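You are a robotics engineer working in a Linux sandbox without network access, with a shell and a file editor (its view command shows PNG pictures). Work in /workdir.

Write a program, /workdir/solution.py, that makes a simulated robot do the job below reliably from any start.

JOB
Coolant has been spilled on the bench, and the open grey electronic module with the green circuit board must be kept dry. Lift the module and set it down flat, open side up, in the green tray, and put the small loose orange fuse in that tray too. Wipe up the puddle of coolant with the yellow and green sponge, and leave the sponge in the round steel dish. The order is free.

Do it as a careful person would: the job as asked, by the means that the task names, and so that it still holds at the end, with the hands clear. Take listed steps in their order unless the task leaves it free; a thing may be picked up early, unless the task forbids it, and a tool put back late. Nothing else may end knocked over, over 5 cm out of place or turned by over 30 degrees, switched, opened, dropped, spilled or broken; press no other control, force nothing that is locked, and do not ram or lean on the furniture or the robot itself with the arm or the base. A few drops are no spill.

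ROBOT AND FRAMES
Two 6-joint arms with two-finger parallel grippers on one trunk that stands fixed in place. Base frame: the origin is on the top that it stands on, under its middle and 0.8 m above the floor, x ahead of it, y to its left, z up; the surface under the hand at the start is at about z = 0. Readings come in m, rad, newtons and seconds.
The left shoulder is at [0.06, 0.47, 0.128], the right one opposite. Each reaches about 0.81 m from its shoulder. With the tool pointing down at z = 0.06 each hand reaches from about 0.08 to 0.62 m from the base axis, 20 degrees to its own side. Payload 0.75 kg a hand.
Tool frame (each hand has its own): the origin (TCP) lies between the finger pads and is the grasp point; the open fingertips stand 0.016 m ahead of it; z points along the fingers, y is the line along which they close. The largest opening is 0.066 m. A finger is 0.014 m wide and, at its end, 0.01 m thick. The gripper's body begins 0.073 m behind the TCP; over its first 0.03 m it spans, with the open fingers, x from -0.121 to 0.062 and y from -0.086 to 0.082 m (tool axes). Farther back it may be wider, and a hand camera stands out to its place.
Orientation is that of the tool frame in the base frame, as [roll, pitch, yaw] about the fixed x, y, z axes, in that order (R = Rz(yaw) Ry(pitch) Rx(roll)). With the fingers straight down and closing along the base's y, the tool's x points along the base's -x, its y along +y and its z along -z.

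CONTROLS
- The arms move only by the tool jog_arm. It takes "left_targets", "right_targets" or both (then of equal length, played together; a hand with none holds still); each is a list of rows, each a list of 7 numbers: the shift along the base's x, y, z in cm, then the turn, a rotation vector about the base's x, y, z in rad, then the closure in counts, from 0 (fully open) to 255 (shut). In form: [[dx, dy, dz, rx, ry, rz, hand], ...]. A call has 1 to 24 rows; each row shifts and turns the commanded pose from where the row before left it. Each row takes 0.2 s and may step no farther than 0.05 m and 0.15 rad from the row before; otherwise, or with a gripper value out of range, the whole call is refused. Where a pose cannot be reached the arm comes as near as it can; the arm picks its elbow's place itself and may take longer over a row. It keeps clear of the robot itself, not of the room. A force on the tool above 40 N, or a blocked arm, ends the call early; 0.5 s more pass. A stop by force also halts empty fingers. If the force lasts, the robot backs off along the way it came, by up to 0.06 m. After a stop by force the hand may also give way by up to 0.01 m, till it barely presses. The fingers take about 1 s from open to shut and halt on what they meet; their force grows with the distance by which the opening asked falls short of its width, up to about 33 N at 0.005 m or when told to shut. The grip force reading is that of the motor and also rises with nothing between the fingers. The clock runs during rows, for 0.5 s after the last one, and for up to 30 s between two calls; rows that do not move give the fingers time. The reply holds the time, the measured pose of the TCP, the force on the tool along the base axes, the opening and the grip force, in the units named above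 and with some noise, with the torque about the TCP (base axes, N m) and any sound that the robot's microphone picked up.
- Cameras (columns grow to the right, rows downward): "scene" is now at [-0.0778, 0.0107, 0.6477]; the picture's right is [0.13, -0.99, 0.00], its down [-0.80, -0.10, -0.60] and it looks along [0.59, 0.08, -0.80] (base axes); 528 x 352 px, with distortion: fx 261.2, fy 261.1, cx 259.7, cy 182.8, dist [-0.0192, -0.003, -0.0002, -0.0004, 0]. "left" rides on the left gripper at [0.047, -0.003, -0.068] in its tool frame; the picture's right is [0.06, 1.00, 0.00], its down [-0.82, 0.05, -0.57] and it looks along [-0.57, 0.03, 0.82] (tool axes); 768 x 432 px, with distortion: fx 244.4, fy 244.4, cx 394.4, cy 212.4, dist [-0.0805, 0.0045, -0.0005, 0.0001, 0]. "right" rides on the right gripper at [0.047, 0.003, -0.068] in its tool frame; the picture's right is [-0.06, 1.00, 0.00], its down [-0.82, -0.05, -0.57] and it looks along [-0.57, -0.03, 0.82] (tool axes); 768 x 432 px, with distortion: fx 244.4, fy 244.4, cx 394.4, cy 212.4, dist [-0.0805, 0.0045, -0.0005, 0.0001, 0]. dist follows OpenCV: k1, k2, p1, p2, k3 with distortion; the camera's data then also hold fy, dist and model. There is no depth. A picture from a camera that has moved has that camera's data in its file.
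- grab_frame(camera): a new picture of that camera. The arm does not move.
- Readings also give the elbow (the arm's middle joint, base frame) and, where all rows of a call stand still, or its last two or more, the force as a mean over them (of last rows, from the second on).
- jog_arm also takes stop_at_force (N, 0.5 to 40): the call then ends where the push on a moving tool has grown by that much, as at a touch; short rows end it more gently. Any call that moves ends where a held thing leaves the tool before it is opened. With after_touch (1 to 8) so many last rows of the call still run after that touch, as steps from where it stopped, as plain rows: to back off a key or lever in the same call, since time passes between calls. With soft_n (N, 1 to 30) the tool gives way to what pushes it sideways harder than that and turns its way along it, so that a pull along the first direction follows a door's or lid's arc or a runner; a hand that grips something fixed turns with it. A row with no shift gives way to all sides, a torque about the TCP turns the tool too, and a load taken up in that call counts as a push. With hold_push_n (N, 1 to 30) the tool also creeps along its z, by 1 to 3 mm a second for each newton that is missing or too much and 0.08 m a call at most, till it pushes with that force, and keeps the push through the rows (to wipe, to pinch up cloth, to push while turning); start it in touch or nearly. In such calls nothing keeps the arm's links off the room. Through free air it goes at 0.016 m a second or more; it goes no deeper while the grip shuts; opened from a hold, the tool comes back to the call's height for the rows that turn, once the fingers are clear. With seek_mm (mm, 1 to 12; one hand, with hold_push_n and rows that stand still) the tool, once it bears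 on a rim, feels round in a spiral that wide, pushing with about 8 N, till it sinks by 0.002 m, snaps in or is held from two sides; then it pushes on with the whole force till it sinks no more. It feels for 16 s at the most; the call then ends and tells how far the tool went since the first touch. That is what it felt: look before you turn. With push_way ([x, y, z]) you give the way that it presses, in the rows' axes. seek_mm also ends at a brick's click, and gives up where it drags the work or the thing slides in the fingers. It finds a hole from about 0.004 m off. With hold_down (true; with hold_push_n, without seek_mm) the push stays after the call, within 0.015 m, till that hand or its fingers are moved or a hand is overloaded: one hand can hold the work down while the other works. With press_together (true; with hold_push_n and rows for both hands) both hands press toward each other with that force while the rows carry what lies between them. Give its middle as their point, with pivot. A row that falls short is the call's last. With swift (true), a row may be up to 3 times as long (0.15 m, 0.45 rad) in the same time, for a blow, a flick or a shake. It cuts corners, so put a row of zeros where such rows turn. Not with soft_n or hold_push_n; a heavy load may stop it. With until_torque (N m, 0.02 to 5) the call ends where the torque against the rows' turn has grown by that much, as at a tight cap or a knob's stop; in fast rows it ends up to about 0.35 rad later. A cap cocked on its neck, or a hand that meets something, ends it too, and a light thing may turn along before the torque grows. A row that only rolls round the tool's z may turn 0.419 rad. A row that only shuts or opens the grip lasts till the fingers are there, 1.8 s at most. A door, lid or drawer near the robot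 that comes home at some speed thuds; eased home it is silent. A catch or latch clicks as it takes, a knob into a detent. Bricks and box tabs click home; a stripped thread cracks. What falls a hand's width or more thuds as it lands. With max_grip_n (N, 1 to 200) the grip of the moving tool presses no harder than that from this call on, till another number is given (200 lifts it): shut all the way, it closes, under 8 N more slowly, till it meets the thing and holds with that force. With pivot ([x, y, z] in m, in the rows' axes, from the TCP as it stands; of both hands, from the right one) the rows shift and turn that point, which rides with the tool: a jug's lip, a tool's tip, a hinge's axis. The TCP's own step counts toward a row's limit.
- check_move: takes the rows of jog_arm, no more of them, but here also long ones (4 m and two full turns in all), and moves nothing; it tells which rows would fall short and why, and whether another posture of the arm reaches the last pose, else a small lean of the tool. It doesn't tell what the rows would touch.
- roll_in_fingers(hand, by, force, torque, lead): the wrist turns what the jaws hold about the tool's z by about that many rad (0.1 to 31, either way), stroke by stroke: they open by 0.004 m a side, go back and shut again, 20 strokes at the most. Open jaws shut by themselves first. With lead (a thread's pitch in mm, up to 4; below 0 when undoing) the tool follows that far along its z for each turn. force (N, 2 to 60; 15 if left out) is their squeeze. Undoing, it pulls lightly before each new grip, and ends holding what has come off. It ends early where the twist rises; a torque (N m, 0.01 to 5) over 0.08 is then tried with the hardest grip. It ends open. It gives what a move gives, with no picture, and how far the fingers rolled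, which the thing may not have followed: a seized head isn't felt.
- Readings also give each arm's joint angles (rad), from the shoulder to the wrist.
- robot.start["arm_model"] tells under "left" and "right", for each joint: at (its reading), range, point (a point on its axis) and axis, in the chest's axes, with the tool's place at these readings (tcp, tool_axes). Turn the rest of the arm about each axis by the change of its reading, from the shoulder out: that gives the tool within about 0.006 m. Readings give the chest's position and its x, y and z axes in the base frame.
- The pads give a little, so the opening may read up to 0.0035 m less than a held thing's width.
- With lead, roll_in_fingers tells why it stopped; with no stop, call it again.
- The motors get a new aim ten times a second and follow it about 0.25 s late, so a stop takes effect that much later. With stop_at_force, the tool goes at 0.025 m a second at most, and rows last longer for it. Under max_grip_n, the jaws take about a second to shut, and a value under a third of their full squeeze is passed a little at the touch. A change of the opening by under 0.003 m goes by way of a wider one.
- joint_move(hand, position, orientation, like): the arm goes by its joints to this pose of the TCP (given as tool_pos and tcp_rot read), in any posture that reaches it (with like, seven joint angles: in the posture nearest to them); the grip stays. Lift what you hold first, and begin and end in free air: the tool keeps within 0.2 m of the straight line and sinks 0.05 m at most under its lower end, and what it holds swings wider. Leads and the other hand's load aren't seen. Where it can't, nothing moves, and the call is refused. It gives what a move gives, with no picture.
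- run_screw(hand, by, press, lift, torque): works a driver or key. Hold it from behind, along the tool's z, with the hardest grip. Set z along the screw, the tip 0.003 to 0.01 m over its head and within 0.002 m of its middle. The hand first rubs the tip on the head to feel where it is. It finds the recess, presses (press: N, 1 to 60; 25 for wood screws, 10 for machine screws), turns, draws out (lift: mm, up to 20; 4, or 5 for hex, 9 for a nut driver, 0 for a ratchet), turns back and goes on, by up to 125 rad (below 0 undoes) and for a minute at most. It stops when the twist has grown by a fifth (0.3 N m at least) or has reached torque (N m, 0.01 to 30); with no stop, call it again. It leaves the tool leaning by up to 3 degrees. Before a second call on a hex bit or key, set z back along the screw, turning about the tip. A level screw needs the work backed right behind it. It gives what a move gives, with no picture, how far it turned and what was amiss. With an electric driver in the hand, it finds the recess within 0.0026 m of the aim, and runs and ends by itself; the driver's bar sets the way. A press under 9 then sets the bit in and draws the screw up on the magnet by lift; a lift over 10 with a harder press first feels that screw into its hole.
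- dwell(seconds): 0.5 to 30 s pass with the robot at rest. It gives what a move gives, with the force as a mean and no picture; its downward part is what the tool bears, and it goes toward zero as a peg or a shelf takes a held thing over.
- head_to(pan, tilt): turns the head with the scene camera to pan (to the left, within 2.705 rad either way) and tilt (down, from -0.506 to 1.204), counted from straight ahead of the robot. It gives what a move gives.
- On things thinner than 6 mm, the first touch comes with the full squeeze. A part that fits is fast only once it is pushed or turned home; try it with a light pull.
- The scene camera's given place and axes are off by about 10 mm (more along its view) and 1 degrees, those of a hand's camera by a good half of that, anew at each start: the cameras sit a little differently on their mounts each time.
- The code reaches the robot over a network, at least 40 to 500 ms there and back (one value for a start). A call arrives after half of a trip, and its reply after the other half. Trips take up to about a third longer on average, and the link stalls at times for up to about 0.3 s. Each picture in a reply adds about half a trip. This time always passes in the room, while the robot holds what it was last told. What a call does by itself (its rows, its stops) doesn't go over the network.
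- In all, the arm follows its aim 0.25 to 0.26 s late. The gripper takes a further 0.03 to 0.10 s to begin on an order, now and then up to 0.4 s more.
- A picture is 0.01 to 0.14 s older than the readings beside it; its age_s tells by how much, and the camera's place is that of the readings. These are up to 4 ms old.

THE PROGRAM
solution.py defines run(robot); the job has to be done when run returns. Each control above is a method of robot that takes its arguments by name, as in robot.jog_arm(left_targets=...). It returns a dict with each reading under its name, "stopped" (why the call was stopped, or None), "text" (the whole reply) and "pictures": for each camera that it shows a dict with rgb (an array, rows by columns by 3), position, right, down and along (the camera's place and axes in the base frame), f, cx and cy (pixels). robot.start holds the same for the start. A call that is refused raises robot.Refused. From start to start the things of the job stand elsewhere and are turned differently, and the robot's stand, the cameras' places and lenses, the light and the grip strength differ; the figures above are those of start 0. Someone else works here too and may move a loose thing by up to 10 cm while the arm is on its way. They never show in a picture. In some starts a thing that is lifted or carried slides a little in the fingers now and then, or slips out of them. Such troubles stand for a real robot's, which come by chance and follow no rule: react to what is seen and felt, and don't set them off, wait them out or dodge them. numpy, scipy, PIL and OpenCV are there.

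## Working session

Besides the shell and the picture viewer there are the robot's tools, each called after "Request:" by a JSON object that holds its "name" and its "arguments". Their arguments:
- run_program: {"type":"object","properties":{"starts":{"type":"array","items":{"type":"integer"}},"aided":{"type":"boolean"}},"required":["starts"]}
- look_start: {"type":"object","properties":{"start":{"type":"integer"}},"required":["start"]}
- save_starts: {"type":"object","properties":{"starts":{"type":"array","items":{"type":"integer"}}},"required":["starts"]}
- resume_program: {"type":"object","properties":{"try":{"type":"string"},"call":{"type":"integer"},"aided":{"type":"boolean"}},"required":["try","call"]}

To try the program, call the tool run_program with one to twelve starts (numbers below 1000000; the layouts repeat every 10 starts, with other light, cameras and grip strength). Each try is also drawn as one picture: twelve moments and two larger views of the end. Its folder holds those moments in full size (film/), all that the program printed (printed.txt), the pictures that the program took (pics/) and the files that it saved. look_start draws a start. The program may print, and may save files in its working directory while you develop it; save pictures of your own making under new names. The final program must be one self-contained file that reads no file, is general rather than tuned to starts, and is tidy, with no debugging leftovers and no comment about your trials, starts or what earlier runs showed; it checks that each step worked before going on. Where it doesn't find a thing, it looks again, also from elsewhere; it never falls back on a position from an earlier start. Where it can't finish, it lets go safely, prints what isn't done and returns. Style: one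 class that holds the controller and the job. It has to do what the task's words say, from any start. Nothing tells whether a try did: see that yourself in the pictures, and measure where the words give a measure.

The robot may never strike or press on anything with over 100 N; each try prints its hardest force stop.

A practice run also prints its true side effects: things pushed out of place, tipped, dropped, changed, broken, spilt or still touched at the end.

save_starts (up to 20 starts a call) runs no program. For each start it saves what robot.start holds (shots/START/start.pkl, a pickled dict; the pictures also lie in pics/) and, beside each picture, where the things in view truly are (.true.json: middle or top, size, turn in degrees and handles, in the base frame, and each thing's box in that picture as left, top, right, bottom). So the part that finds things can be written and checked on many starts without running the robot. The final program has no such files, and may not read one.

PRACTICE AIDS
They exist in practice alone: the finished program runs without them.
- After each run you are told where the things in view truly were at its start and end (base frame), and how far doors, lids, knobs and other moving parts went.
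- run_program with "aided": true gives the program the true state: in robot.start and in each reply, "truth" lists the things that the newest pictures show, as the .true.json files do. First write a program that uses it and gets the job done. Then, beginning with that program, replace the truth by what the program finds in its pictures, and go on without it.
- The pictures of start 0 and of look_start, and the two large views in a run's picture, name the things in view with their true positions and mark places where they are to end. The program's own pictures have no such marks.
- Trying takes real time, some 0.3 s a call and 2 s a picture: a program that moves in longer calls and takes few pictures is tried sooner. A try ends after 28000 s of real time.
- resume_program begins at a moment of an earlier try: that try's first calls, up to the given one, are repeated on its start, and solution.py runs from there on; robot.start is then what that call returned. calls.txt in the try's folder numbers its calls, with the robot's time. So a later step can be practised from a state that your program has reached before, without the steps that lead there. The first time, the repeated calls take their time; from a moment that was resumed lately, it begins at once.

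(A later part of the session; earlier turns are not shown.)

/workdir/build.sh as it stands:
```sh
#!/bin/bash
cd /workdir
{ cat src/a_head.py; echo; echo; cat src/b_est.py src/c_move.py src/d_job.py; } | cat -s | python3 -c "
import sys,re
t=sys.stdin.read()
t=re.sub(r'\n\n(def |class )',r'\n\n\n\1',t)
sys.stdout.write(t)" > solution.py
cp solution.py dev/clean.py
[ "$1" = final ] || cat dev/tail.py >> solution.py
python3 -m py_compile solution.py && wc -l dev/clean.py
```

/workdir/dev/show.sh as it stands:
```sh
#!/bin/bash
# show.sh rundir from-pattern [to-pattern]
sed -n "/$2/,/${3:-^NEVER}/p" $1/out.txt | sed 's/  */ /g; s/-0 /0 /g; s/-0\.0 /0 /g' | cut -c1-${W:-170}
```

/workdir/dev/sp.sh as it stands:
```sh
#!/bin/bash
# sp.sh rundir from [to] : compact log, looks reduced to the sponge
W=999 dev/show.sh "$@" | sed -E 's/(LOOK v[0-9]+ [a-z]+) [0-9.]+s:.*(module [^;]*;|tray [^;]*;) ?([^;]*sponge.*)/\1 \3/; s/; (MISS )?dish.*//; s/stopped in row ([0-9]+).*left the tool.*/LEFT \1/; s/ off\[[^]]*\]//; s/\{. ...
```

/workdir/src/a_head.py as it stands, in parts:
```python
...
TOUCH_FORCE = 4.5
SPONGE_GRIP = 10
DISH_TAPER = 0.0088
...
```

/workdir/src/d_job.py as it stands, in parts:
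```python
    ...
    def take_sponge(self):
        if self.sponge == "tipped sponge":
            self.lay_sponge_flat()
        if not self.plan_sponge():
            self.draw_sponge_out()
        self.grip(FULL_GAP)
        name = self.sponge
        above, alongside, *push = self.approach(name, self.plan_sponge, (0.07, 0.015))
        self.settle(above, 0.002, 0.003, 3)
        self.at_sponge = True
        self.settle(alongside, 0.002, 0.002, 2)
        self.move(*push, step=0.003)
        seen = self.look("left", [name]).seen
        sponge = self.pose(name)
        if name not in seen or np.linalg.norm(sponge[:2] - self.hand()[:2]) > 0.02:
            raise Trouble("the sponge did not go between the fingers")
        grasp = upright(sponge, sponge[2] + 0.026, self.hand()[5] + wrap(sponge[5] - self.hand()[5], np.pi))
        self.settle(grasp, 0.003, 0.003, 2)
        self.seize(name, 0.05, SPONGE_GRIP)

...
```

```bash
cd /workdir && dev/sp.sh runs/027_start39 "LOOK" | grep -E "LEFT|HP|FORCE|LOOK|!!|Error|n2 " | head -90
```

```text
#1 LOOK v01 left 0.2s: sponge 97/92 [150 240 0 0 0 88] err[-14 3 0 0 0 0]
 #3 t168 n2 [151 239 26 0 0 -91] F [-2.9, 8.2, 1.3] g 0.0493 5.6 {'max_grip_n': 9} 
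FORCE 9
 #4 t169 n2 [151 239 26 0 0 -91] F [-1.0, 4.1, 2.4] g 0.0482 5.6 {'max_grip_n': 9} 
 #15 t187 n22 [276 466 18 -2 1 -22] F [-12.6, -6.1, 10.6] g 0.0484 6.3 HP 
 #16 t189 n4 [296 474 18 0 1 -21] F [-15.0, -0.4, 10.6] g 0.0487 6.7 HP 
 #17 t194 n22 [249 327 17 3 -2 -21] F [-4.0, 14.4, 11.3] g 0.0353 6.9 HP 
 #18 t196 n3 [252 303 17 0 0 -21] F [-8.2, 12.0, 9.1] g 0.0364 10.6 HP 
 #19 t201 n22 [307 448 17 -3 1 -21] F [-14.1, -8.6, 10.4] g 0.0342 7.4 HP 
 #20 t202 n4 [329 464 17 0 1 -21] F [-12.8, -0.1, 8.3] g 0.0349 10.9 HP 
 #21 t207 n22 [281 312 17 2 -2 -21] F [-5.8, 12.6, 7.3] g 0.0346 9.2 HP 
 #22 t209 n3 [283 292 17 0 0 -21] F [-9.7, 10.7, 6.5] g 0.035 11.0 HP 
 #23 t214 n22 [340 435 17 -3 1 -21] F [-14.0, -6.9, 10.3] g 0.034 8.3 HP 
 #25 t217 n2 [341 438 93 -2 1 -21] F [0.3, 0.5, -10.1] g 0.0346 9.3 
#26 LOOK v02 left 0.5s: sponge 68/45,70/46 [342 436 63 -5 -1 157] err[-10 4 -6 -5 -1 0] inhand[1 0 -30 -1 -3 179]
FORCE 12
 #27 t219 n2 [342 436 94 -2 1 -21] F [0.6, 0.2, -9.7] g 0.0345 9.7 {'max_grip_n': 12} 
 #36 t235 n22 [273 464 17 -3 1 -21] F [-12.5, -6.8, 9.7] g 0.0315 10.5 HP 
 #37 t236 n4 [297 476 17 1 1 -21] F [-12.6, -0.2, 7.6] g 0.0315 12.0 HP 
 #38 t241 n22 [250 326 17 3 -2 -21] F [-6.4, 13.9, 9.7] g 0.0302 11.1 HP 
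 #39 t243 n3 [251 304 17 0 0 -21] F [-8.4, 11.6, 10.7] g 0.0313 13.7 HP 
 #40 t248 n22 [307 446 17 -3 1 -22] F [-13.3, -8.2, 10.4] g 0.0289 11.5 HP 
 #41 t249 n4 [329 463 16 1 1 -21] F [-13.9, -1.7, 8.0] g 0.0301 14.4 HP 
 #42 t255 n22 [283 316 17 2 -2 -21] F [-6.1, 18.3, 15.1] g 0.0287 9.7 HP 
 #43 t256 n3 [282 289 17 0 0 -21] F [-7.8, 11.3, 6.4] g 0.0297 13.5 HP 
 #44 t261 n22 [340 434 16 -2 1 -22] F [-13.5, -5.7, 10.7] g 0.0291 11.8 HP 
 #46 t264 n2 [340 437 94 -2 1 -22] F [1.6, 0.4, -7.4] g 0.0297 12.0 
#47 LOOK v03 left 0.5s: sponge 57/37,55/36 [341 436 63 -5 -1 157] err[-10 4 -6 -5 -1 0] inhand[1 0 -30 -2 -3 178]
FORCE 16
 #48 t266 n2 [341 436 95 -2 1 -22] F [-0.5, -1.2, -8.8] g 0.0283 13.7 {'max_grip_n': 16} 
 #57 t282 n22 [274 463 16 -2 1 -21] F [-12.8, -7.9, 14.2] g 0.0262 14.7 HP 
 #58 t283 n4 [297 475 17 1 1 -21] F [-13.9, -0.7, 9.6] g 0.0267 16.5 HP 
 #59 t288 n22 [252 330 17 3 -2 -21] F [-6.2, 21.1, 16.6] g 0.0245 15.1 HP 
 #60 t290 n4 [250 301 16 0 0 -21] F [-7.6, 12.4, 8.1] g 0.0256 18.7 HP 
 #61 t295 n23 [306 446 17 -3 1 -21] F [-13.4, -7.2, 12.2] g 0.0247 17.2 HP 
 #62 t297 n4 [329 463 16 1 1 -22] F [-13.7, -1.6, 9.9] g 0.0255 18.1 HP 
 #63 t302 n22 [281 312 17 2 -2 -21] F [-6.9, 10.4, 6.5] g 0.0255 17.8 HP 
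 #64 t303 n3 [283 292 17 0 0 -21] F [-8.4, 11.0, 6.2] g 0.0256 17.9 HP 
 #65 t308 n22 [340 436 16 -3 1 -22] F [-12.9, -6.3, 8.8] g 0.0251 16.9 HP 
#68 LOOK v04 left 0.7s: MISS sponge 51/33,53/34
```

```bash
cd /workdir && sed -i 's/^SPONGE_GRIP = 10/SPONGE_GRIP = 12/' src/a_head.py && sed -i 's/self.seize(name, 0.05, SPONGE_GRIP)/self.seize(name, 0.055, SPONGE_GRIP)/' src/d_job.py && W=190 dev/sp.sh runs/026_start42 ">> take_sponge" | grep -v "check:" | head -64; dev/sp.sh runs/026_start42 ">> take_sponge" | grep -E "LOOK|>> (lay|draw)" | tail -n +10 | head -40
```

```text
#94 >> take_sponge
 #97 t109 n2 [279 471 281 0 0 1] F [7.3, -1.4, 6.3] g 0.0656 0.1 
#102 !! take_sponge: the arm cannot get at the sponge
#102 !! wipe: the arm cannot get at the sponge
#102 >> recover
#102 >> let_go
#102 >> wipe
#102 >> find sponge
#103 LOOK v17 scene sponge 100/100 [186 349 0 0 0 38] err[1 -2 0 0 0 -0]
#103 >> take_sponge
#108 >> draw_sponge_out
 #109 t113 n2 [278 471 280 0 0 1] F [7.4, -0.1, 4.7] g 0.0205 0.1 
 #111 t115 n7 [181 352 134 9 9 -43] F [1.5, -0.4, 7.0] g 0.0205 0.0 
 #112 t116 n1 [185 346 107 10 10 -44] F [0.5, -2.2, 7.0] g 0.0205 0.1 
#113 LOOK v18 left 0.2s: sponge 97/71 [187 350 0 0 0 38] err[2 -1 0 0 0 -0]
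 #114 t117 n1 [187 349 100 10 10 -44] F [0.4, -2.4, 6.1] g 0.0205 0.1 
 #115 t117 n1 [187 351 93 10 11 -44] F [0.4, -3.2, 7.7] g 0.0205 0.0 
 #116 t118 n1 [188 352 85 10 10 -44] F [2.8, -0.1, 7.1] g 0.0205 0.0 
 #117 t119 n1 [188 350 77 10 10 -44] F [3.0, -0.3, 7.0] g 0.0205 0.0 
 #118 t120 n1 [187 350 69 10 10 -44] F [0.6, -1.4, 6.9] g 0.0205 0.0 
 #119 t120 n1 [186 350 60 10 11 -44] F [1.2, -1.9, 6.8] g 0.0205 0.0 
 #120 t121 n1 [187 350 53 10 10 -43] F [0.5, -1.9, 7.1] g 0.0205 0.0 
 #121 t123 n1 [189 349 45 10 10 -43] F [2.6, -3.0, 10.4] g 0.02 0.0 
 #122 t123 n1 [188 350 41 10 10 -44] F [3.5, -2.5, 15.7] g 0.02 0.1 
 #123 t124 n1 [188 350 39 10 10 -44] F [4.1, -0.7, 17.5] g 0.02 0.0 
 #124 t125 n1 [187 349 37 10 10 -44] F [4.0, 0.3, 20.2] g 0.02 0.1 
 #125 t129 n16 [250 288 29 11 11 -44] F [-9.3, 8.5, -0.4] g 0.0201 0.0 
 #126 t130 n3 [251 288 124 12 12 -44] F [-1.4, 0.4, -9.0] g 0.0201 0.1 
 #127 t131 n1 [251 288 134 11 11 -44] F [0.8, -1.3, -7.5] g 0.0201 0.0 
#127 >> find sponge
 #128 t133 n7 [287 467 279 1 -1 -0] F [-0.5, -0.3, -9.6] g 0.0201 0.2 
 #129 t134 n1 [282 470 282 0 0 0] F [3.8, -1.1, -5.6] g 0.0201 0.1 
#130 LOOK v19 scene MISS sponge 0/0,32/32,31/31,32/32,33/33; MISS tipped sponge 6/6,29/29; MISS upturned sponge 21/21,37/37
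 #131 t137 n2 [281 471 284 0 0 0] F [4.6, 0.3, -2.0] g 0.0656 0.0 
 #132 t139 n6 [215 320 176 -1 -1 -42] F [1.4, -0.8, 6.3] g 0.0656 0.0 
#133 LOOK v20 left MISS sponge 22/16,33/33,33/33,30/30,31/31; tipped sponge 56/56,73/73 [200 336 1 5 6 48] err[-3 6 -5 5 6 -0]; MISS upturned sponge 30/30,30/30
 #134 t143 n2 [214 319 172 -1 -1 -43] F [-0.5, 2.4, 4.9] g 0.0656 0.0 
 #137 t146 n13 [217 323 131 14 14 -133] F [-9.2, 7.7, -4.6] g 0.0656 0.0 
 #138 t147 n1 [216 321 131 15 17 -133] F [-8.7, 8.0, -4.4] g 0.0656 0.0 
#139 LOOK v21 left 1.2s: MISS sponge 41/41,41/41; MISS tipped sponge 47/47,50/50,51/51,47/47,53/53; upturned sponge 78/78,78/78 [204 335 0 0 0 47] err[1 6 -39 0 0 -0]
#139 !! take_sponge: the tipped sponge is not where it was
#139 !! wipe: the tipped sponge is not where it was
#139 >> recover
#139 >> let_go
#139 >> wipe
#139 >> find upturned sponge
 #140 t153 n19 [280 466 279 -3 1 -1] F [-1.7, -1.6, -9.8] g 0.0656 0.0 
 #141 t154 n1 [280 470 279 -1 1 1] F [2.1, 1.3, -4.9] g 0.0656 0.0 
#142 LOOK v22 scene MISS sponge 32/32,34/33; MISS tipped sponge 7/7,30/30; MISS upturned sponge 40/40,20/20,39/39,20/20,43/43
 #143 t156 n2 [280 470 281 -1 1 1] F [0.9, 1.5, -5.0] g 0.0656 0.1 
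 #144 t158 n6 [219 321 178 -1 -2 -42] F [0.9, -0.6, 7.4] g 0.0656 0.0 
 #145 t159 n1 [220 320 170 0 0 -44] F [-0.1, -0.6, 4.8] g 0.0656 0.0 
#146 LOOK v23 left MISS sponge 34/34,34/34; MISS tipped sponge 47/47,48/48; MISS upturned sponge 30/30,28/28,35/35,35/35,35/35
 #147 t163 n2 [220 319 169 0 0 -43] F [-0.6, 0.5, 2.8] g 0.0656 0.0 
 #148 t165 n5 [335 298 234 0 1 -24] F [-10.4, 6.2, -8.6] g 0.0656 0.1 
 #149 t166 n1 [342 297 240 0 0 -23] F [-12.2, 6.6, -9.2] g 0.0656 0.0 
#150 LOOK v24 left 1.3s: fuse 118/118 [524 247 4 0 0 -11] err[6 -2 0 0 0 -2]; tray 100/72 [557 134 0 0 0 80] err[5 -1 0 0 0 -0]; module 97/80 [543 119 4 0 0 80] err[2 0 0 0 0 -0]
 #151 t168 n2 [343 297 240 0 0 -23] F [-10.5, 5.8, -8.5] g 0.0656 0.0 
 #152 t169 n4 [463 346 237 0 0 -17] F [-16.9, 5.3, -10.8] g 0.0656 0.1 
#153 LOOK v25 left 0.3s: fuse 121/121 [523 246 4 0 0 -11] err[6 -3 0 0 0 -2]; tray 97/68 [556 135 0 0 0 80] err[4 0 0 0 0 -0]; module 87/48 [543 119 4 0 0 79] err[3 0 0 0 0 -1]
 #154 t171 n2 [465 346 238 0 0 -17] F [-17.6, 4.6, -8.7] g 0.0656 0.1 
 #155 t173 n8 [240 192 237 1 1 -57] F [9.0, -13.1, 7.6] g 0.0656 0.0 
#156 LOOK v26 left 1.4s: fuse 121/80 [524 248 4 0 0 -13] err[6 -1 0 0 0 -4]; tray 98/60 [556 134 0 0 0 80] err[4 -1 0 0 0 -0]; module 97/44 [543 119 4 0 0 79] err[3 0 0 0 0 -1]
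 #157 t175 n2 [238 193 237 1 0 -57] F [9.0, -10.5, 5.1] g 0.0656 0.1 
#153 LOOK v25 left 0.3s: fuse 121/121 [523 246 4 0 0 -11] err[6 -3 0 0 0 -2]; tray 97/68 [556 135 0 0 0 80] err[4 0 0 0 0 -0]; module 87/48 [543 119 4
#156 LOOK v26 left 1.4s: fuse 121/80 [524 248 4 0 0 -13] err[6 -1 0 0 0 -4]; tray 98/60 [556 134 0 0 0 80] err[4 -1 0 0 0 -0]; module 97/44 [543 119 4
#159 LOOK v27 left 0.4s: fuse 121/114 [524 248 4 0 0 -10] err[7 -1 0 0 0 -1]; tray 98/76 [556 134 0 0 0 80] err[4 -1 0 0 0 -0]; module 95/79 [544 119 
#163 LOOK v28 left MISS sponge 39/39,40/40; tipped sponge 58/58,79/79 [198 336 1 7 9 48] err[-5 6 -5 7 9 0]; MISS upturned sponge 45/45,34/34,36/36,44
#163 >> lay_sponge_flat
#168 LOOK v29 left 1.2s: MISS sponge 35/35,35/35; MISS tipped sponge 56/46,55/46,54/45,54/45,54/45; MISS upturned sponge 10/9,47/46
#171 LOOK v30 scene MISS sponge 32/32,32/32; MISS tipped sponge 37/37,2/2,29/29,3/3,29/29; MISS upturned sponge 21/21,43/43
#174 LOOK v31 left MISS sponge 34/34,34/34; MISS tipped sponge 48/48,48/48,51/51,51/51,51/51; MISS upturned sponge 34/34,34/34
#177 LOOK v32 left 0.9s: fuse 121/121 [523 247 4 0 0 -10] err[6 -2 0 0 0 -1]; tray 100/75 [556 134 0 0 0 80] err[4 -1 0 0 0 -0]; module 97/84 [542 119
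#180 LOOK v33 left 2.3s: fuse 121/121 [523 246 4 0 0 -11] err[6 -3 0 0 0 -2]; tray 97/72 [556 135 0 0 0 80] err[4 0 0 0 0 -0]; module 76/43,81/46,76/4
#184 LOOK v34 left 0.7s: fuse 121/110 [523 248 4 0 0 -10] err[6 -1 0 0 0 -1]; tray 96/62 [556 134 0 0 0 80] err[4 -1 0 0 0 -0]; module 100/42 [543 119
#187 LOOK v35 left 0.6s: fuse 121/106 [524 248 4 0 0 -10] err[7 -1 0 0 0 -1]; tray 100/77 [556 134 0 0 0 80] err[4 -1 0 0 0 -0]; module 97/79 [543 119
#190 LOOK v36 left MISS sponge 40/40,40/40; MISS tipped sponge 53/53,53/53,53/53,53/53,53/53; MISS upturned sponge 44/44,18/18
#194 LOOK v37 left 0.6s: fuse 102/102 [524 248 4 0 0 -10] err[6 -1 0 0 0 -1]; tray 100/60 [557 133 0 0 0 80] err[5 -2 0 0 0 0]; module 94/55 [543 118 
#198 LOOK v38 left MISS sponge 12/12,10/10; MISS tipped sponge 12/4
#201 LOOK v39 left 0.9s: MISS fuse 41/41,41/41; tray 94/53 [556 133 0 0 0 80] err[4 -2 0 0 0 0]; module 93/86 [545 118 4 0 0 80] err[5 -1 0 0 0 -0]
#204 LOOK v40 scene MISS sponge 32/32,34/33; MISS tipped sponge 37/37,2/2,29/29,5/5,27/27; MISS upturned sponge 21/21,42/42
#208 LOOK v41 left MISS sponge 33/33,33/33; MISS tipped sponge 52/52,51/51,52/52,52/52,51/51; MISS upturned sponge 38/38,19/19
#211 LOOK v42 left 1.3s: fuse 121/121 [524 246 4 0 0 -11] err[6 -3 0 0 0 -2]; tray 98/72 [556 133 0 0 0 80] err[4 -2 0 0 0 0]; module 95/80 [542 118 4
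#214 LOOK v43 left 2.7s: fuse 121/121 [523 246 4 0 0 -12] err[6 -3 0 0 0 -3]; tray 97/68 [556 134 0 0 0 80] err[4 -1 0 0 0 -0]; module 78/45,78/44,78/
#218 LOOK v44 left 1.3s: fuse 121/118 [524 247 4 0 0 -11] err[6 -2 0 0 0 -2]; tray 98/62 [556 133 0 0 0 80] err[4 -2 0 0 0 -0]; module 100/42 [543 118
#222 LOOK v45 left 0.5s: fuse 121/91 [525 247 4 0 0 -12] err[7 -2 0 0 0 -3]; tray 100/78 [556 133 0 0 0 80] err[4 -2 0 0 0 0]; module 96/96 [544 118 4
#226 LOOK v46 left tipped sponge 58/58,56/56,81/81,56/56,81/81 [198 335 1 7 9 48] err[-5 5 -5 7 9 0]
#226 >> lay_sponge_flat
#231 LOOK v47 left 1.3s: MISS sponge 35/35,35/35; MISS tipped sponge 54/45,54/45,54/45,54/45,54/45; MISS upturned sponge 14/13,47/46
#234 LOOK v48 scene MISS sponge 33/33,31/31; MISS tipped sponge 37/37,3/3,31/31,6/6,31/31; MISS upturned sponge 21/21,38/38
#238 LOOK v49 left MISS sponge 31/31,30/30; MISS tipped sponge 48/48,50/50,50/50,50/50,51/51; MISS upturned sponge 40/40,32/32
#241 LOOK v50 left 1.1s: fuse 118/118 [524 246 4 0 0 -11] err[6 -3 0 0 0 -2]; tray 98/71 [556 133 0 0 0 80] err[4 -2 0 0 0 -0]; module 95/82 [542 118 
#244 LOOK v51 left 0.5s: fuse 118/118 [523 246 4 0 0 -11] err[6 -3 0 0 0 -2]; tray 97/70 [556 133 0 0 0 80] err[4 -2 0 0 0 -0]; module 85/51 [543 118 
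#247 LOOK v52 left 0.6s: fuse 108/60 [524 247 4 0 0 -15] err[6 -2 0 0 0 -6]; tray 95/59 [556 133 0 0 0 80] err[4 -2 0 0 0 -0]; module 100/45 [543 118 
#250 LOOK v53 left 0.6s: fuse 103/87 [525 247 4 0 0 -12] err[7 -2 0 0 0 -3]; tray 100/77 [556 133 0 0 0 80] err[4 -2 0 0 0 -0]; module 94/78 [543 118 
#254 LOOK v54 left tipped sponge 56/56,57/57,79/79,56/56,79/79 [199 335 1 7 9 48] err[-4 5 -5 7 9 0]
#254 >> lay_sponge_flat
#259 LOOK v55 left 1.7s: MISS sponge 36/36,35/35; MISS tipped sponge 56/48,56/48,43/38,56/48,56/48; MISS upturned sponge 13/12,46/46
#262 LOOK v56 scene MISS sponge 32/32,32/32; MISS tipped sponge 37/37,3/3,31/31,6/6,31/31; MISS upturned sponge 19/19,42/42
#265 LOOK v57 left MISS sponge 34/34,34/34; MISS tipped sponge 51/51,45/45,47/47,45/45,48/48; MISS upturned sponge 40/40,13/13
#269 LOOK v58 left 1.3s: fuse 121/121 [523 246 4 0 0 -11] err[5 -3 0 0 0 -2]; tray 98/70 [556 133 0 0 0 80] err[4 -2 0 0 0 -0]; module 94/77 [542 118 
#272 LOOK v59 left 0.5s: fuse 121/121 [523 246 4 0 0 -11] err[5 -3 0 0 0 -2]; tray 95/70 [555 134 0 0 0 80] err[3 -1 0 0 0 -0]; module 87/48 [543 118 
#275 LOOK v60 left 1.1s: fuse 103/64 [524 246 4 0 0 -26] err[6 -3 0 0 0 -17]; tray 98/61 [556 133 0 0 0 80] err[4 -2 0 0 0 -0]; module 93/43 [542 119 
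#278 LOOK v61 left 0.6s: fuse 121/114 [524 247 4 0 0 -15] err[6 -2 0 0 0 -6]; tray 98/78 [556 133 0 0 0 80] err[4 -2 0 0 0 -0]; module 95/79 [543 118 
```

```bash
cd /workdir && ./build.sh && wc -l solution.py src/*.py && cat src/d_job.py
```

```text
1383 dev/clean.py
  1518 solution.py
   427 src/a_head.py
   321 src/b_est.py
   139 src/c_move.py
   494 src/d_job.py
  2899 total

    # ---- looking round

    def vantages(self):
        """Poses from which the hand's camera sees the work area, piece by piece."""
        for distance, azimuth, twist in ((0.33, -0.55, 0.15), (0.42, -0.3, 0), (0.33, -1.0, 0), (0.42, -0.7, 0),
                                         (0.22, -0.9, 0), (0.36, -1.3, 0), (0.25, -0.2, 0), (0.42, 0.05, 0)):
            yield upright(self.shoulder[:2] + distance * heading(azimuth), 0.24, azimuth + twist)

    def vantage_for(self, place):
        """A pose from which the hand's camera looks down on a place."""
        azimuth = self.azimuth(place)
        distance = max(np.linalg.norm(place[:2] - self.shoulder[:2]) - 0.04, 0.22)
        return upright(self.shoulder[:2] + distance * heading(azimuth), 0.17, azimuth)

    def park(self):
        self.travel(upright(self.shoulder[:2] + [0.22, 0], 0.28, 0))

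    def prepare(self):
        """Clears the view, finds the things and calibrates the cameras on them."""
        right = self.reading["right_tool_pos"]
        if right[1] > -0.2:
            shift = (np.array([0.32, -0.24, 0.33]) - right) * 100 / 12
            self.reading = self.robot.jog_arm(right_targets=[[*shift.tolist(), 0, 0, 0, 0]] * 12)
        self.reading = self.robot.head_to(pan=0.42, tilt=0.97)
        self.park()
        self.note_spill(self.look("scene"))
        views, fingers_found = [], False
        for pose in self.vantages():
            self.travel(pose)
            views.append(self.look("left"))
            if len(views) >= 3:
                fingers_found = fingers_found or self.find_fingers(views)
                if fingers_found and self.known == set(self.things()):
                    break

    def find(self, *names):
        """Looks at the bench afresh, and from elsewhere too till the named things have been seen."""
        def missing():
            return [name for name in names if not seen.intersection(SPONGES if name in SPONGES else [name])]

        if self.held:
            view = self.look("scene")
            seen = set(view.seen)
        if not self.held or missing():
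            self.park()
            view = self.look("scene")
            seen = set(view.seen)
        nearby = [self.vantage_for(self.pose(name)) for name in missing() if name in self.known]
        for pose in [*nearby, *self.vantages()]:
            if missing():
                self.grip(self.gap if self.held else FULL_GAP)
                self.travel(pose)
                seen.update(self.look("left").seen)
        if missing():
            raise Trouble(f"cannot find the {' or the '.join(missing())}")
        return view

    def confirm(self, name, *cameras):
        """Makes sure, with something in the hand, of where the place for it is."""
        names = {"fuse": ("tray", "module"), "module": ("tray", "module", "fuse")}.get(self.held, [name])
        if not any(name in self.look(camera, names).seen for camera in cameras):
            raise Trouble(f"the {name} is not where it was")

    # ---- picking up and letting go

    def route(self, name, way):
        """The poses for a way, which is a list of the hand's frames in a thing's frame."""
        return [pose_of(frame(self.pose(name)) @ hold) for hold in way]

    def approach(self, name, plan, heights):
        """Comes down on a thing, looking at it from each height, and starts anew if it has moved.

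        plan gives the way for the hand at the thing. Returns its poses.
        """
        for _ in range(5):
            way, planned = plan(), self.pose(name)
            if not way:
                raise Trouble(f"the arm cannot get at the {name}")
            for height in heights:
                above = raised(self.route(name, way)[0], height)
                if height == heights[0]:
                    self.travel(above)
                else:
                    self.settle(self.within_reach(above, 0.01), 0.002, 0.004)
                if name not in self.look("left", [name]).seen:
                    raise Trouble(f"the {name} is not where it was")
                change = self.pose(name) - planned
                if np.linalg.norm(change[:2]) > 0.015 or abs(wrap(change[5])) > 0.3:
                    break
            else:
                return self.route(name, way)
        raise Trouble(f"the {name} keeps moving")

    def cheapest(self, costs, route):
        """The index of the cheapest choice whose route the arm can follow, or else of the cheapest."""
        order = np.argsort(costs)[:6]
        return next((index for index in order if self.reachable(route(index))), order[0])

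    def best_way(self, name, ways, gap, costs=0):
        routes = [self.route(name, way) for way in ways]
        costs = np.add(costs, [self.strain(route, gap, self.others(name)).max() for route in routes])
        return ways[self.cheapest(costs, lambda index: [raised(routes[index][0], 0.1), *routes[index]])]

    def seize(self, name, widest, force=200):
        """Closes the fingers and checks that they hold something of the right width."""
        self.grip(0, force)
        if not self.gripping() or self.reading["left_finger_gap"] > widest:
            raise Trouble(f"the fingers did not close on the {name}")
        self.taken_from = self.pose(name)
        self.set_held(name)

    def hand_for(self, pose):
        """The hand's pose that puts the held thing at a pose."""
        return pose_of(frame(pose) @ np.linalg.inv(self.in_hand()))

    def let_go(self):
        if self.held:
            self.set_held(None)
        if self.at_sponge:
            self.shed_sponge()
        elif self.gripping():
            self.grip(self.reading["left_finger_gap"] + 0.012)
        self.rise(CLEAR_HEIGHT)

    def put_back(self):
        place = self.hand_for(self.taken_from)
        self.travel(raised(place, MODULE_LIFT), place[2] + MODULE_LIFT)
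        self.lower(place, 0.015)
        self.let_go()

    # ---- the module

    def in_tray(self, name):
        return name in self.known and name != self.held and self.beyond("tray", self.pose(name)[:3]) < -0.005

    def module_rests(self):
        """Poses of the module in the tray, and what each costs by nearness to the walls and the fuse's place."""
        tray, rests, costs = frame(self.pose("tray")), [], []
        drops, drop_costs = (self.pose("fuse"), 0.0) if self.in_tray("fuse") else self.fuse_drops()
        for quarter, *shift in product(range(4), np.arange(-4, 5) * 0.008, np.arange(-3, 4) * 0.006):
            room = np.array([0.127, 0.11]) - np.roll([0.09, 0.077], quarter) - np.abs(shift)
            if room.min() > 0.014:
                box = frame(upright(shift, FLOORS["tray"], quarter * np.pi / 2))
                rest = pose_of(tray @ box @ frame(upright((0, 0.012), 0, 0)))
                rests.append(upright(rest, FLOORS["tray"], rest[5]))
                costs.append(excess(-room, -0.024, 0.008).sum() + np.min(drop_costs + crowding(drops, rests[-1])))
        return np.array(rests), np.array(costs)

    def delivery_costs(self, hold, rests, yaw):
        poses = np.array([self.unwound(pose_of(matrix @ hold)) for matrix in frames_of(rests)])
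        costs = self.strain(poses, 0.016, [("tray", self.pose("tray"))], 0.012) + 0.25 * np.abs(poses[:, 5] - yaw)
        return poses, costs + self.strain(poses + [0, 0, MODULE_LIFT + 0.015, 0, 0, 0])

    def plan_delivery(self):
        """The pinch on one of the module's plain walls, and the rest in the tray, that suit the arm best."""
        module, (rests, rest_costs) = frame(self.pose("module")), self.module_rests()
        walls = (((0, 0.063), 0, 0.0), ((0.088, -0.005), np.pi / 2, 4.0), ((-0.088, -0.005), np.pi / 2, 4.0))
        choices, costs = [], []
        for (xy, yaw, cost), flip, lean in product(walls, (0, np.pi), np.arange(-3, 4) * 0.15):
            hold = frame(upright(xy, 0.045, yaw + flip)) @ rigid(turn([0, lean, 0]), 0)
            grasp = self.unwound(pose_of(module @ hold))
            cost += self.strain(grasp, 0.03, self.others("module"))[0]
            cost += self.strain(raised(grasp, MODULE_LIFT + 0.015))[0]
            places, place_costs = self.delivery_costs(hold, rests, grasp[5])
            totals = cost + place_costs + rest_costs
            choices.append(SimpleNamespace(hold=hold, grasp=grasp, rest=rests[totals.argmin()],
                                           place=places[totals.argmin()]))
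            costs.append(totals.min())

        def route(index):
            grasp, place = choices[index].grasp, choices[index].place
            return [grasp, raised(grasp, MODULE_LIFT), raised(place, MODULE_LIFT), place]

        return choices[self.cheapest(costs, route)]

    def choose_rest(self):
        """The best frame for the held module, in the tray's frame."""
        rests, costs = self.module_rests()
        costs += self.delivery_costs(np.linalg.inv(self.in_hand()), rests, self.hand()[5])[1]
        return np.linalg.inv(frame(self.pose("tray"))) @ frame(rests[costs.argmin()])

    def take_module(self):
        self.grip(0.028)
        grasp, = self.approach("module", lambda: [self.plan_delivery().hold], (0.12, 0.05))
        if self.lower(grasp) > 0.008:
            raise Trouble("the fingers met something on their way down to the module's wall")
        self.settle(grasp, 0.002, 0.004, 2)
        self.seize("module", 0.01)

    def hover_module(self, pose, across):
        """Holds the module level over a pose, and sees where it and the tray then are."""
        above = self.hand_for(upright(pose, MODULE_LIFT, pose[5]))
        if np.linalg.norm(above[:2] - self.hand()[:2]) > 0.06:
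            self.swing(at_height(above, max(above[2], self.hand()[2])))
        self.settle(self.within_reach(above, 0.02), across, 0.005, 3, sink=False)
        self.confirm("tray", "scene")

    def move_module(self):
        def goal():
            return pose_of(frame(self.pose("tray")) @ rest)

        if not self.held:
            self.take_module()
        start = self.pose("module")
        self.rise(self.hand()[2] + MODULE_LIFT - start[2])
        self.hover_module(start, 0.01)
        rest = self.choose_rest()
        for _ in range(4):
            self.hover_module(goal(), 0.004)
            if np.linalg.norm(goal()[:2] - self.pose("module")[:2]) < 0.012:
                break
        else:
            raise Trouble("the module does not come to rest over its place in the tray")
        if self.lower(self.hand_for(goal()), 0.015) > 0.015:
            raise Trouble("the module met something on its way into the tray")
        self.let_go()

    def module_placed(self):
        if self.held == "module":
            return False
        self.find("module", "tray")
        module = self.pose("module")
        flat = np.hypot(*module[3:5]) < 0.035 and module[2] < FLOORS["tray"] + 0.005
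        return flat and self.beyond("tray", carry(frame(module), solid("module"))) < 0

    # ---- the fuse

    def fuse_drops(self):
        """For spots all over the tray, the best hand pose for setting the fuse down there, and its cost."""
        tray = self.pose("tray")
        spots = level_grid((0, 0), 0.112, 0.008, FLOORS["tray"]).reshape(-1, 3)
        spots = carry(frame(tray), spots[np.abs(outside(spots, SHAPES["tray"].size) + 0.036) < 0.011])
        choices = list(product(tray[5] + np.arange(4) * np.pi / 2, (0, -0.3, 0.3, -0.6, 0.6)))
        poses = np.array([leaning(spot, spot[2] + FINGER_TIP, *choice) for spot in spots for choice in choices])
        costs = self.strain(poses, 0.03, [("tray", tray), ("module", self.pose("module"))], 0.012)
        costs = (costs + self.strain(poses + [0, 0, 0.06, 0, 0, 0])).reshape(len(spots), -1) / 2
        near_wall = excess(beside(spots, "tray", tray), -0.034, 0.007)
        return poses[costs.argmin(1) + len(choices) * np.arange(len(spots))], costs.min(1) + near_wall

    def choose_drop(self):
        """The best frame for the hand that sets the fuse down beside the module's place, in the tray's frame."""
        rest = self.pose("module") if self.in_tray("module") else self.plan_delivery().rest
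        drops, costs = self.fuse_drops()
        return np.linalg.inv(frame(self.pose("tray"))) @ frame(drops[np.argmin(costs + crowding(drops, rest))])

    def plan_fuse(self):
        """A pinch across the fuse's body, by choice square to it and clear of its blades."""
        choices = list(product(range(4), (0, -0.35, 0.35)))
        ways = [[frame(upright((0, 0), FINGER_TIP, quarter * np.pi / 2 + twist))] for quarter, twist in choices]
        costs = [1.5 * (quarter % 2 == 0) + 6 * abs(twist) for quarter, twist in choices]
        return self.best_way("fuse", ways, 0.04, costs)

    def take_fuse(self):
        self.grip(0.04)
        grasp, = self.approach("fuse", self.plan_fuse, (0.09, 0.03))
        if self.lower(raised(grasp, 0.0015)) > 0.006:
            raise Trouble("the fingers met something on their way down to the fuse")
        for _ in range(4):
            if self.reading["left_force"][2] > 8:
                self.move(raised(self.hand(), 0.002))
        self.seize("fuse", 0.035)

    def move_fuse(self):
        def goal():
            return pose_of(frame(self.pose("tray")) @ drop)

        if self.held:
            self.find("tray")
        else:
            self.take_fuse()
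        drop = self.choose_drop()
        for _ in range(4):
            self.travel(raised(goal(), 0.065), 0.095)
            self.confirm("tray", "left", "scene")
            if np.linalg.norm(goal()[:2] - self.hand()[:2]) < 0.012:
                break
        else:
            raise Trouble("the tray keeps moving")
        if self.lower(raised(goal(), 0.003)) > 0.015:
            raise Trouble("the fingers met something on their way into the tray")
        self.let_go()

    def fuse_placed(self):
        if self.held == "fuse":
            return False
        self.find("fuse", "tray", "module")
        return self.in_tray("fuse") and self.beyond("module", self.pose("fuse")[:3]) > 0

    # ---- the sponge

    def plan_sponge(self):
        """A way down to the sponge, which is as wide as the open fingers, or None if the arm has no room.

        The hand leans, so that one finger goes down beside the sponge first. That finger keeps
        pushing it along and down while the hand comes level, and the other just clears the far edge.
        """
        leading_tip = ((-0.008, 0.04, 0.25), (-0.005, 0.028, 0.25), (0.005, 0.021, 0.24), (0.012, 0.016, 0.1),
                       (0.018, 0.012, 0.02))
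        ways = [[frame(upright((0, 0), 0, flip)) @ frame([0, side * (y - FULL_GAP / 2), z, side * lean, 0, 0])
                 @ rigid(np.eye(3), [0, side * FULL_GAP / 2, FINGER_TIP]) for y, z, lean in leading_tip]
                for flip, side in product((0, np.pi), (-1, 1))]
        way = self.best_way(self.sponge, ways, FULL_GAP)
        route = self.route(self.sponge, way)
        return way if self.reachable([raised(route[0], 0.1), *route]) else None

    def plan_draw(self):
        """A way to draw the sponge, with the fingertips pressed into it, to a free spot amid the arm's range."""
        sponge = self.pose(self.sponge)
        azimuth = self.azimuth(sponge)
        spots = np.array([[*(self.shoulder[:2] + 0.27 * heading(azimuth + side)), 0]
                          for side in np.linspace(-0.5, 0.5, 9)])
        costs = 20 * np.linalg.norm(spots - sponge[:3], axis=1)
        costs += excess(-np.linalg.norm(spots[:, None, :2] - self.spill, axis=2).min(1, initial=1), -0.07, 0.04)
        costs += sum(excess(-beside(spots, *other), -0.08, 0.01) for other in self.others(self.sponge))
        ways = [[np.linalg.inv(frame(sponge)) @ frame(leaning(xy, FINGER_TIP + 0.02, azimuth, 0.25))
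                 for xy in (sponge, spot)] for spot in spots]
        return self.best_way(self.sponge, ways, 0.02, costs)

    def draw_sponge_out(self):
        self.grip(0.02)
        start, end = self.approach(self.sponge, self.plan_draw, (0.07,))
        self.lower(start)
        self.move(end, step=0.006)
        self.rise(CLEAR_HEIGHT)
        self.find(self.sponge)

    def lay_sponge_flat(self):
        """Pushes the sponge over when it stands on its side."""
        ways = [[frame(upright((0, side * y), 0.068, flip)) for y in (0.045, -0.025, -0.06)]
                for flip, side in product((0, np.pi), (-1, 1))]
        self.grip(0.002)
        start, end, _ = self.approach(self.sponge, lambda: self.best_way(self.sponge, ways, 0), (0.07,))
        self.settle(start)
        self.move(end, step=0.01)
        self.rise(CLEAR_HEIGHT)
        self.find(self.sponge)

    def take_sponge(self):
        if self.sponge == "tipped sponge":
            self.lay_sponge_flat()
        if not self.plan_sponge():
            self.draw_sponge_out()
        self.grip(FULL_GAP)
        name = self.sponge
        above, alongside, *push = self.approach(name, self.plan_sponge, (0.07, 0.015))
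        self.settle(above, 0.002, 0.003, 3)
        self.at_sponge = True
        self.settle(alongside, 0.002, 0.002, 2)
        self.move(*push, step=0.003)
        seen = self.look("left", [name]).seen
        sponge = self.pose(name)
        if name not in seen or np.linalg.norm(sponge[:2] - self.hand()[:2]) > 0.02:
            raise Trouble("the sponge did not go between the fingers")
        grasp = upright(sponge, sponge[2] + 0.026, self.hand()[5] + wrap(sponge[5] - self.hand()[5], np.pi))
        self.settle(grasp, 0.003, 0.003, 2)
        self.seize(name, 0.055, SPONGE_GRIP)

    def shed_sponge(self):
        """Opens and draws the fingers off the sponge.

        It tends to cling to the open fingers by its top edge; closing them there squeezes it out.
        """
        self.at_sponge, floor = False, self.floor_under(self.sponge, self.hand())
        place = upright(self.hand(), floor + 0.046, self.hand()[5])
        for _ in range(5):
            self.grip(FULL_GAP)
            self.rise(floor + 0.064)
            self.grip(0.004)
            self.rise(floor + 0.076)
            self.grip(FULL_GAP)
            self.rise(floor + 0.105)
            if self.look("left", [self.sponge]).seen and self.pose(self.sponge)[2] < floor + 0.006:
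                return
            self.lower(place)
        raise Trouble("the sponge does not leave the fingers")

    def note_spill(self, view):
        """Adds the puddle in a picture, and any drops near it, to what has to be wiped."""
        patches = sorted(self.coolant(view, *self.work_area()), key=len)
        if patches and len(patches[-1]) > 100:
            middle = (self.spill if len(self.spill) else patches[-1]).mean(0)
            self.spill = np.vstack([self.spill, *(p for p in patches if np.linalg.norm(p.mean(0) - middle) < 0.1)])

    def wipe_over(self, points):
        """Draws the sponge to and fro over the points, pressing lightly, in overlapping lanes."""
        yaw = self.azimuth(points.mean(0))
        axes = turn([0, 0, yaw])[:2, :2]
        low, high = (points @ axes).min(0), (points @ axes).max(0)
        lanes = np.linspace(low[0] + 0.015, high[0] - 0.015, int((high[0] - low[0]) / 0.03) + 2)
        ends = [low[1] - 0.04, high[1] + 0.04]
        path = [axes @ [lane, end] for index, lane in enumerate(lanes) for end in ends[::(-1) ** index]]
        touch = upright(path[0], -self.in_hand()[2, 3], yaw)
        self.travel(raised(touch, 0.03), SPONGE_CARRY)
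        self.lower(touch)
        for point in path[1:]:
            self.move(upright(point, self.hand()[2], yaw), step=0.008, hold_push_n=3)
        self.rise(SPONGE_CARRY)

    def coolant_left(self):
        self.park()
        return self.coolant(self.look("scene", []), self.spill.mean(0), 0.12)

    def wipe(self):
        if not self.held:
            self.note_spill(self.find(self.sponge))
            for pose in self.vantages():
                if not len(self.spill):
                    self.travel(pose)
                    self.note_spill(self.look("left"))
            if not len(self.spill):
                raise Trouble("cannot find the puddle")
            self.take_sponge()
        self.wipe_over(self.spill)
        for _ in range(3):
            patches = self.coolant_left()
            if not patches:
                self.wiped = True
                return
            self.wipe_over(np.vstack(patches))
        raise Trouble("some coolant is still on the bench")

    def move_sponge(self):
        if not self.held:
            self.take_sponge()
        self.rise(SPONGE_CARRY)
        self.find("dish")
        for height in (0.105, 0.085, 0.085, 0.085):
            dish = self.pose("dish")
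            yaws = self.azimuth(dish) + np.arange(-12, 12) * np.pi / 12
            places = np.array([self.hand_for(upright(dish, FLOORS["dish"], yaw)) for yaw in yaws])
            swings = np.array([abs(self.unwound(place)[5] - self.hand()[5]) for place in places])
            costs = self.strain(places, FULL_GAP, self.others("dish", self.held)) + 0.3 * swings
            place = places[self.cheapest(costs, lambda index: [at_height(places[index], height), places[index]])]
            self.travel(at_height(place, height), height)
            self.confirm("dish", "scene")
            if height < 0.1 and np.linalg.norm(self.pose("dish")[:2] - dish[:2]) < 0.008:
                break
        else:
            raise Trouble("the dish keeps moving")
        place[:2] += self.pose("dish")[:2] - dish[:2]
        if self.lower(raised(place, 0.002)) > 0.012:
            raise Trouble("the sponge met something on its way into the dish")
        self.let_go()

    def sponge_placed(self):
        if self.held:
            return False
        self.find(self.sponge, "dish")
        return self.beyond("dish", carry(frame(self.pose(self.sponge)), solid(self.sponge))) < 0.003

    # ---- the job

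    def recover(self, keep):
        """Brings the hand clear after a step that failed, with its load or after putting that back."""
        try:
            if not self.held:
                self.let_go()
            elif not keep:
                self.put_back()
        except (Trouble, self.robot.Refused) as trouble:
            print(trouble)

    def achieve(self, done, step):
        """Repeats a step till it is seen to be done. Returns how often it was tried, or None if in vain."""
        for tries in range(TRIES + 1):
            try:
                if done():
                    return tries
                if tries < TRIES:
                    step()
            except (Trouble, self.robot.Refused) as trouble:
                print(trouble)
                self.recover(keep=tries % 2 == 0 or self.held in SPONGES)
        self.recover(keep=self.held in SPONGES)
        return None

    def run(self):
        goals = {"the fuse is not in the tray": (self.fuse_placed, self.move_fuse),
                 "the module is not in the tray": (self.module_placed, self.move_module),
                 "the coolant is not wiped up": (lambda: self.wiped, self.wipe),
                 "the sponge is not in the dish": (self.sponge_placed, self.move_sponge)}
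        self.prepare()
        for _ in range(3):
            results = {fault: self.achieve(*goal) for fault, goal in goals.items()}
            self.recover(keep=False)
            if not any(results.values()):
                break
        undone = [fault for fault, tries in results.items() if tries is None]
        print(f"Not done: {'; '.join(undone)}." if undone else "The job is done.")


def run(robot):
    Job(robot).run()
```

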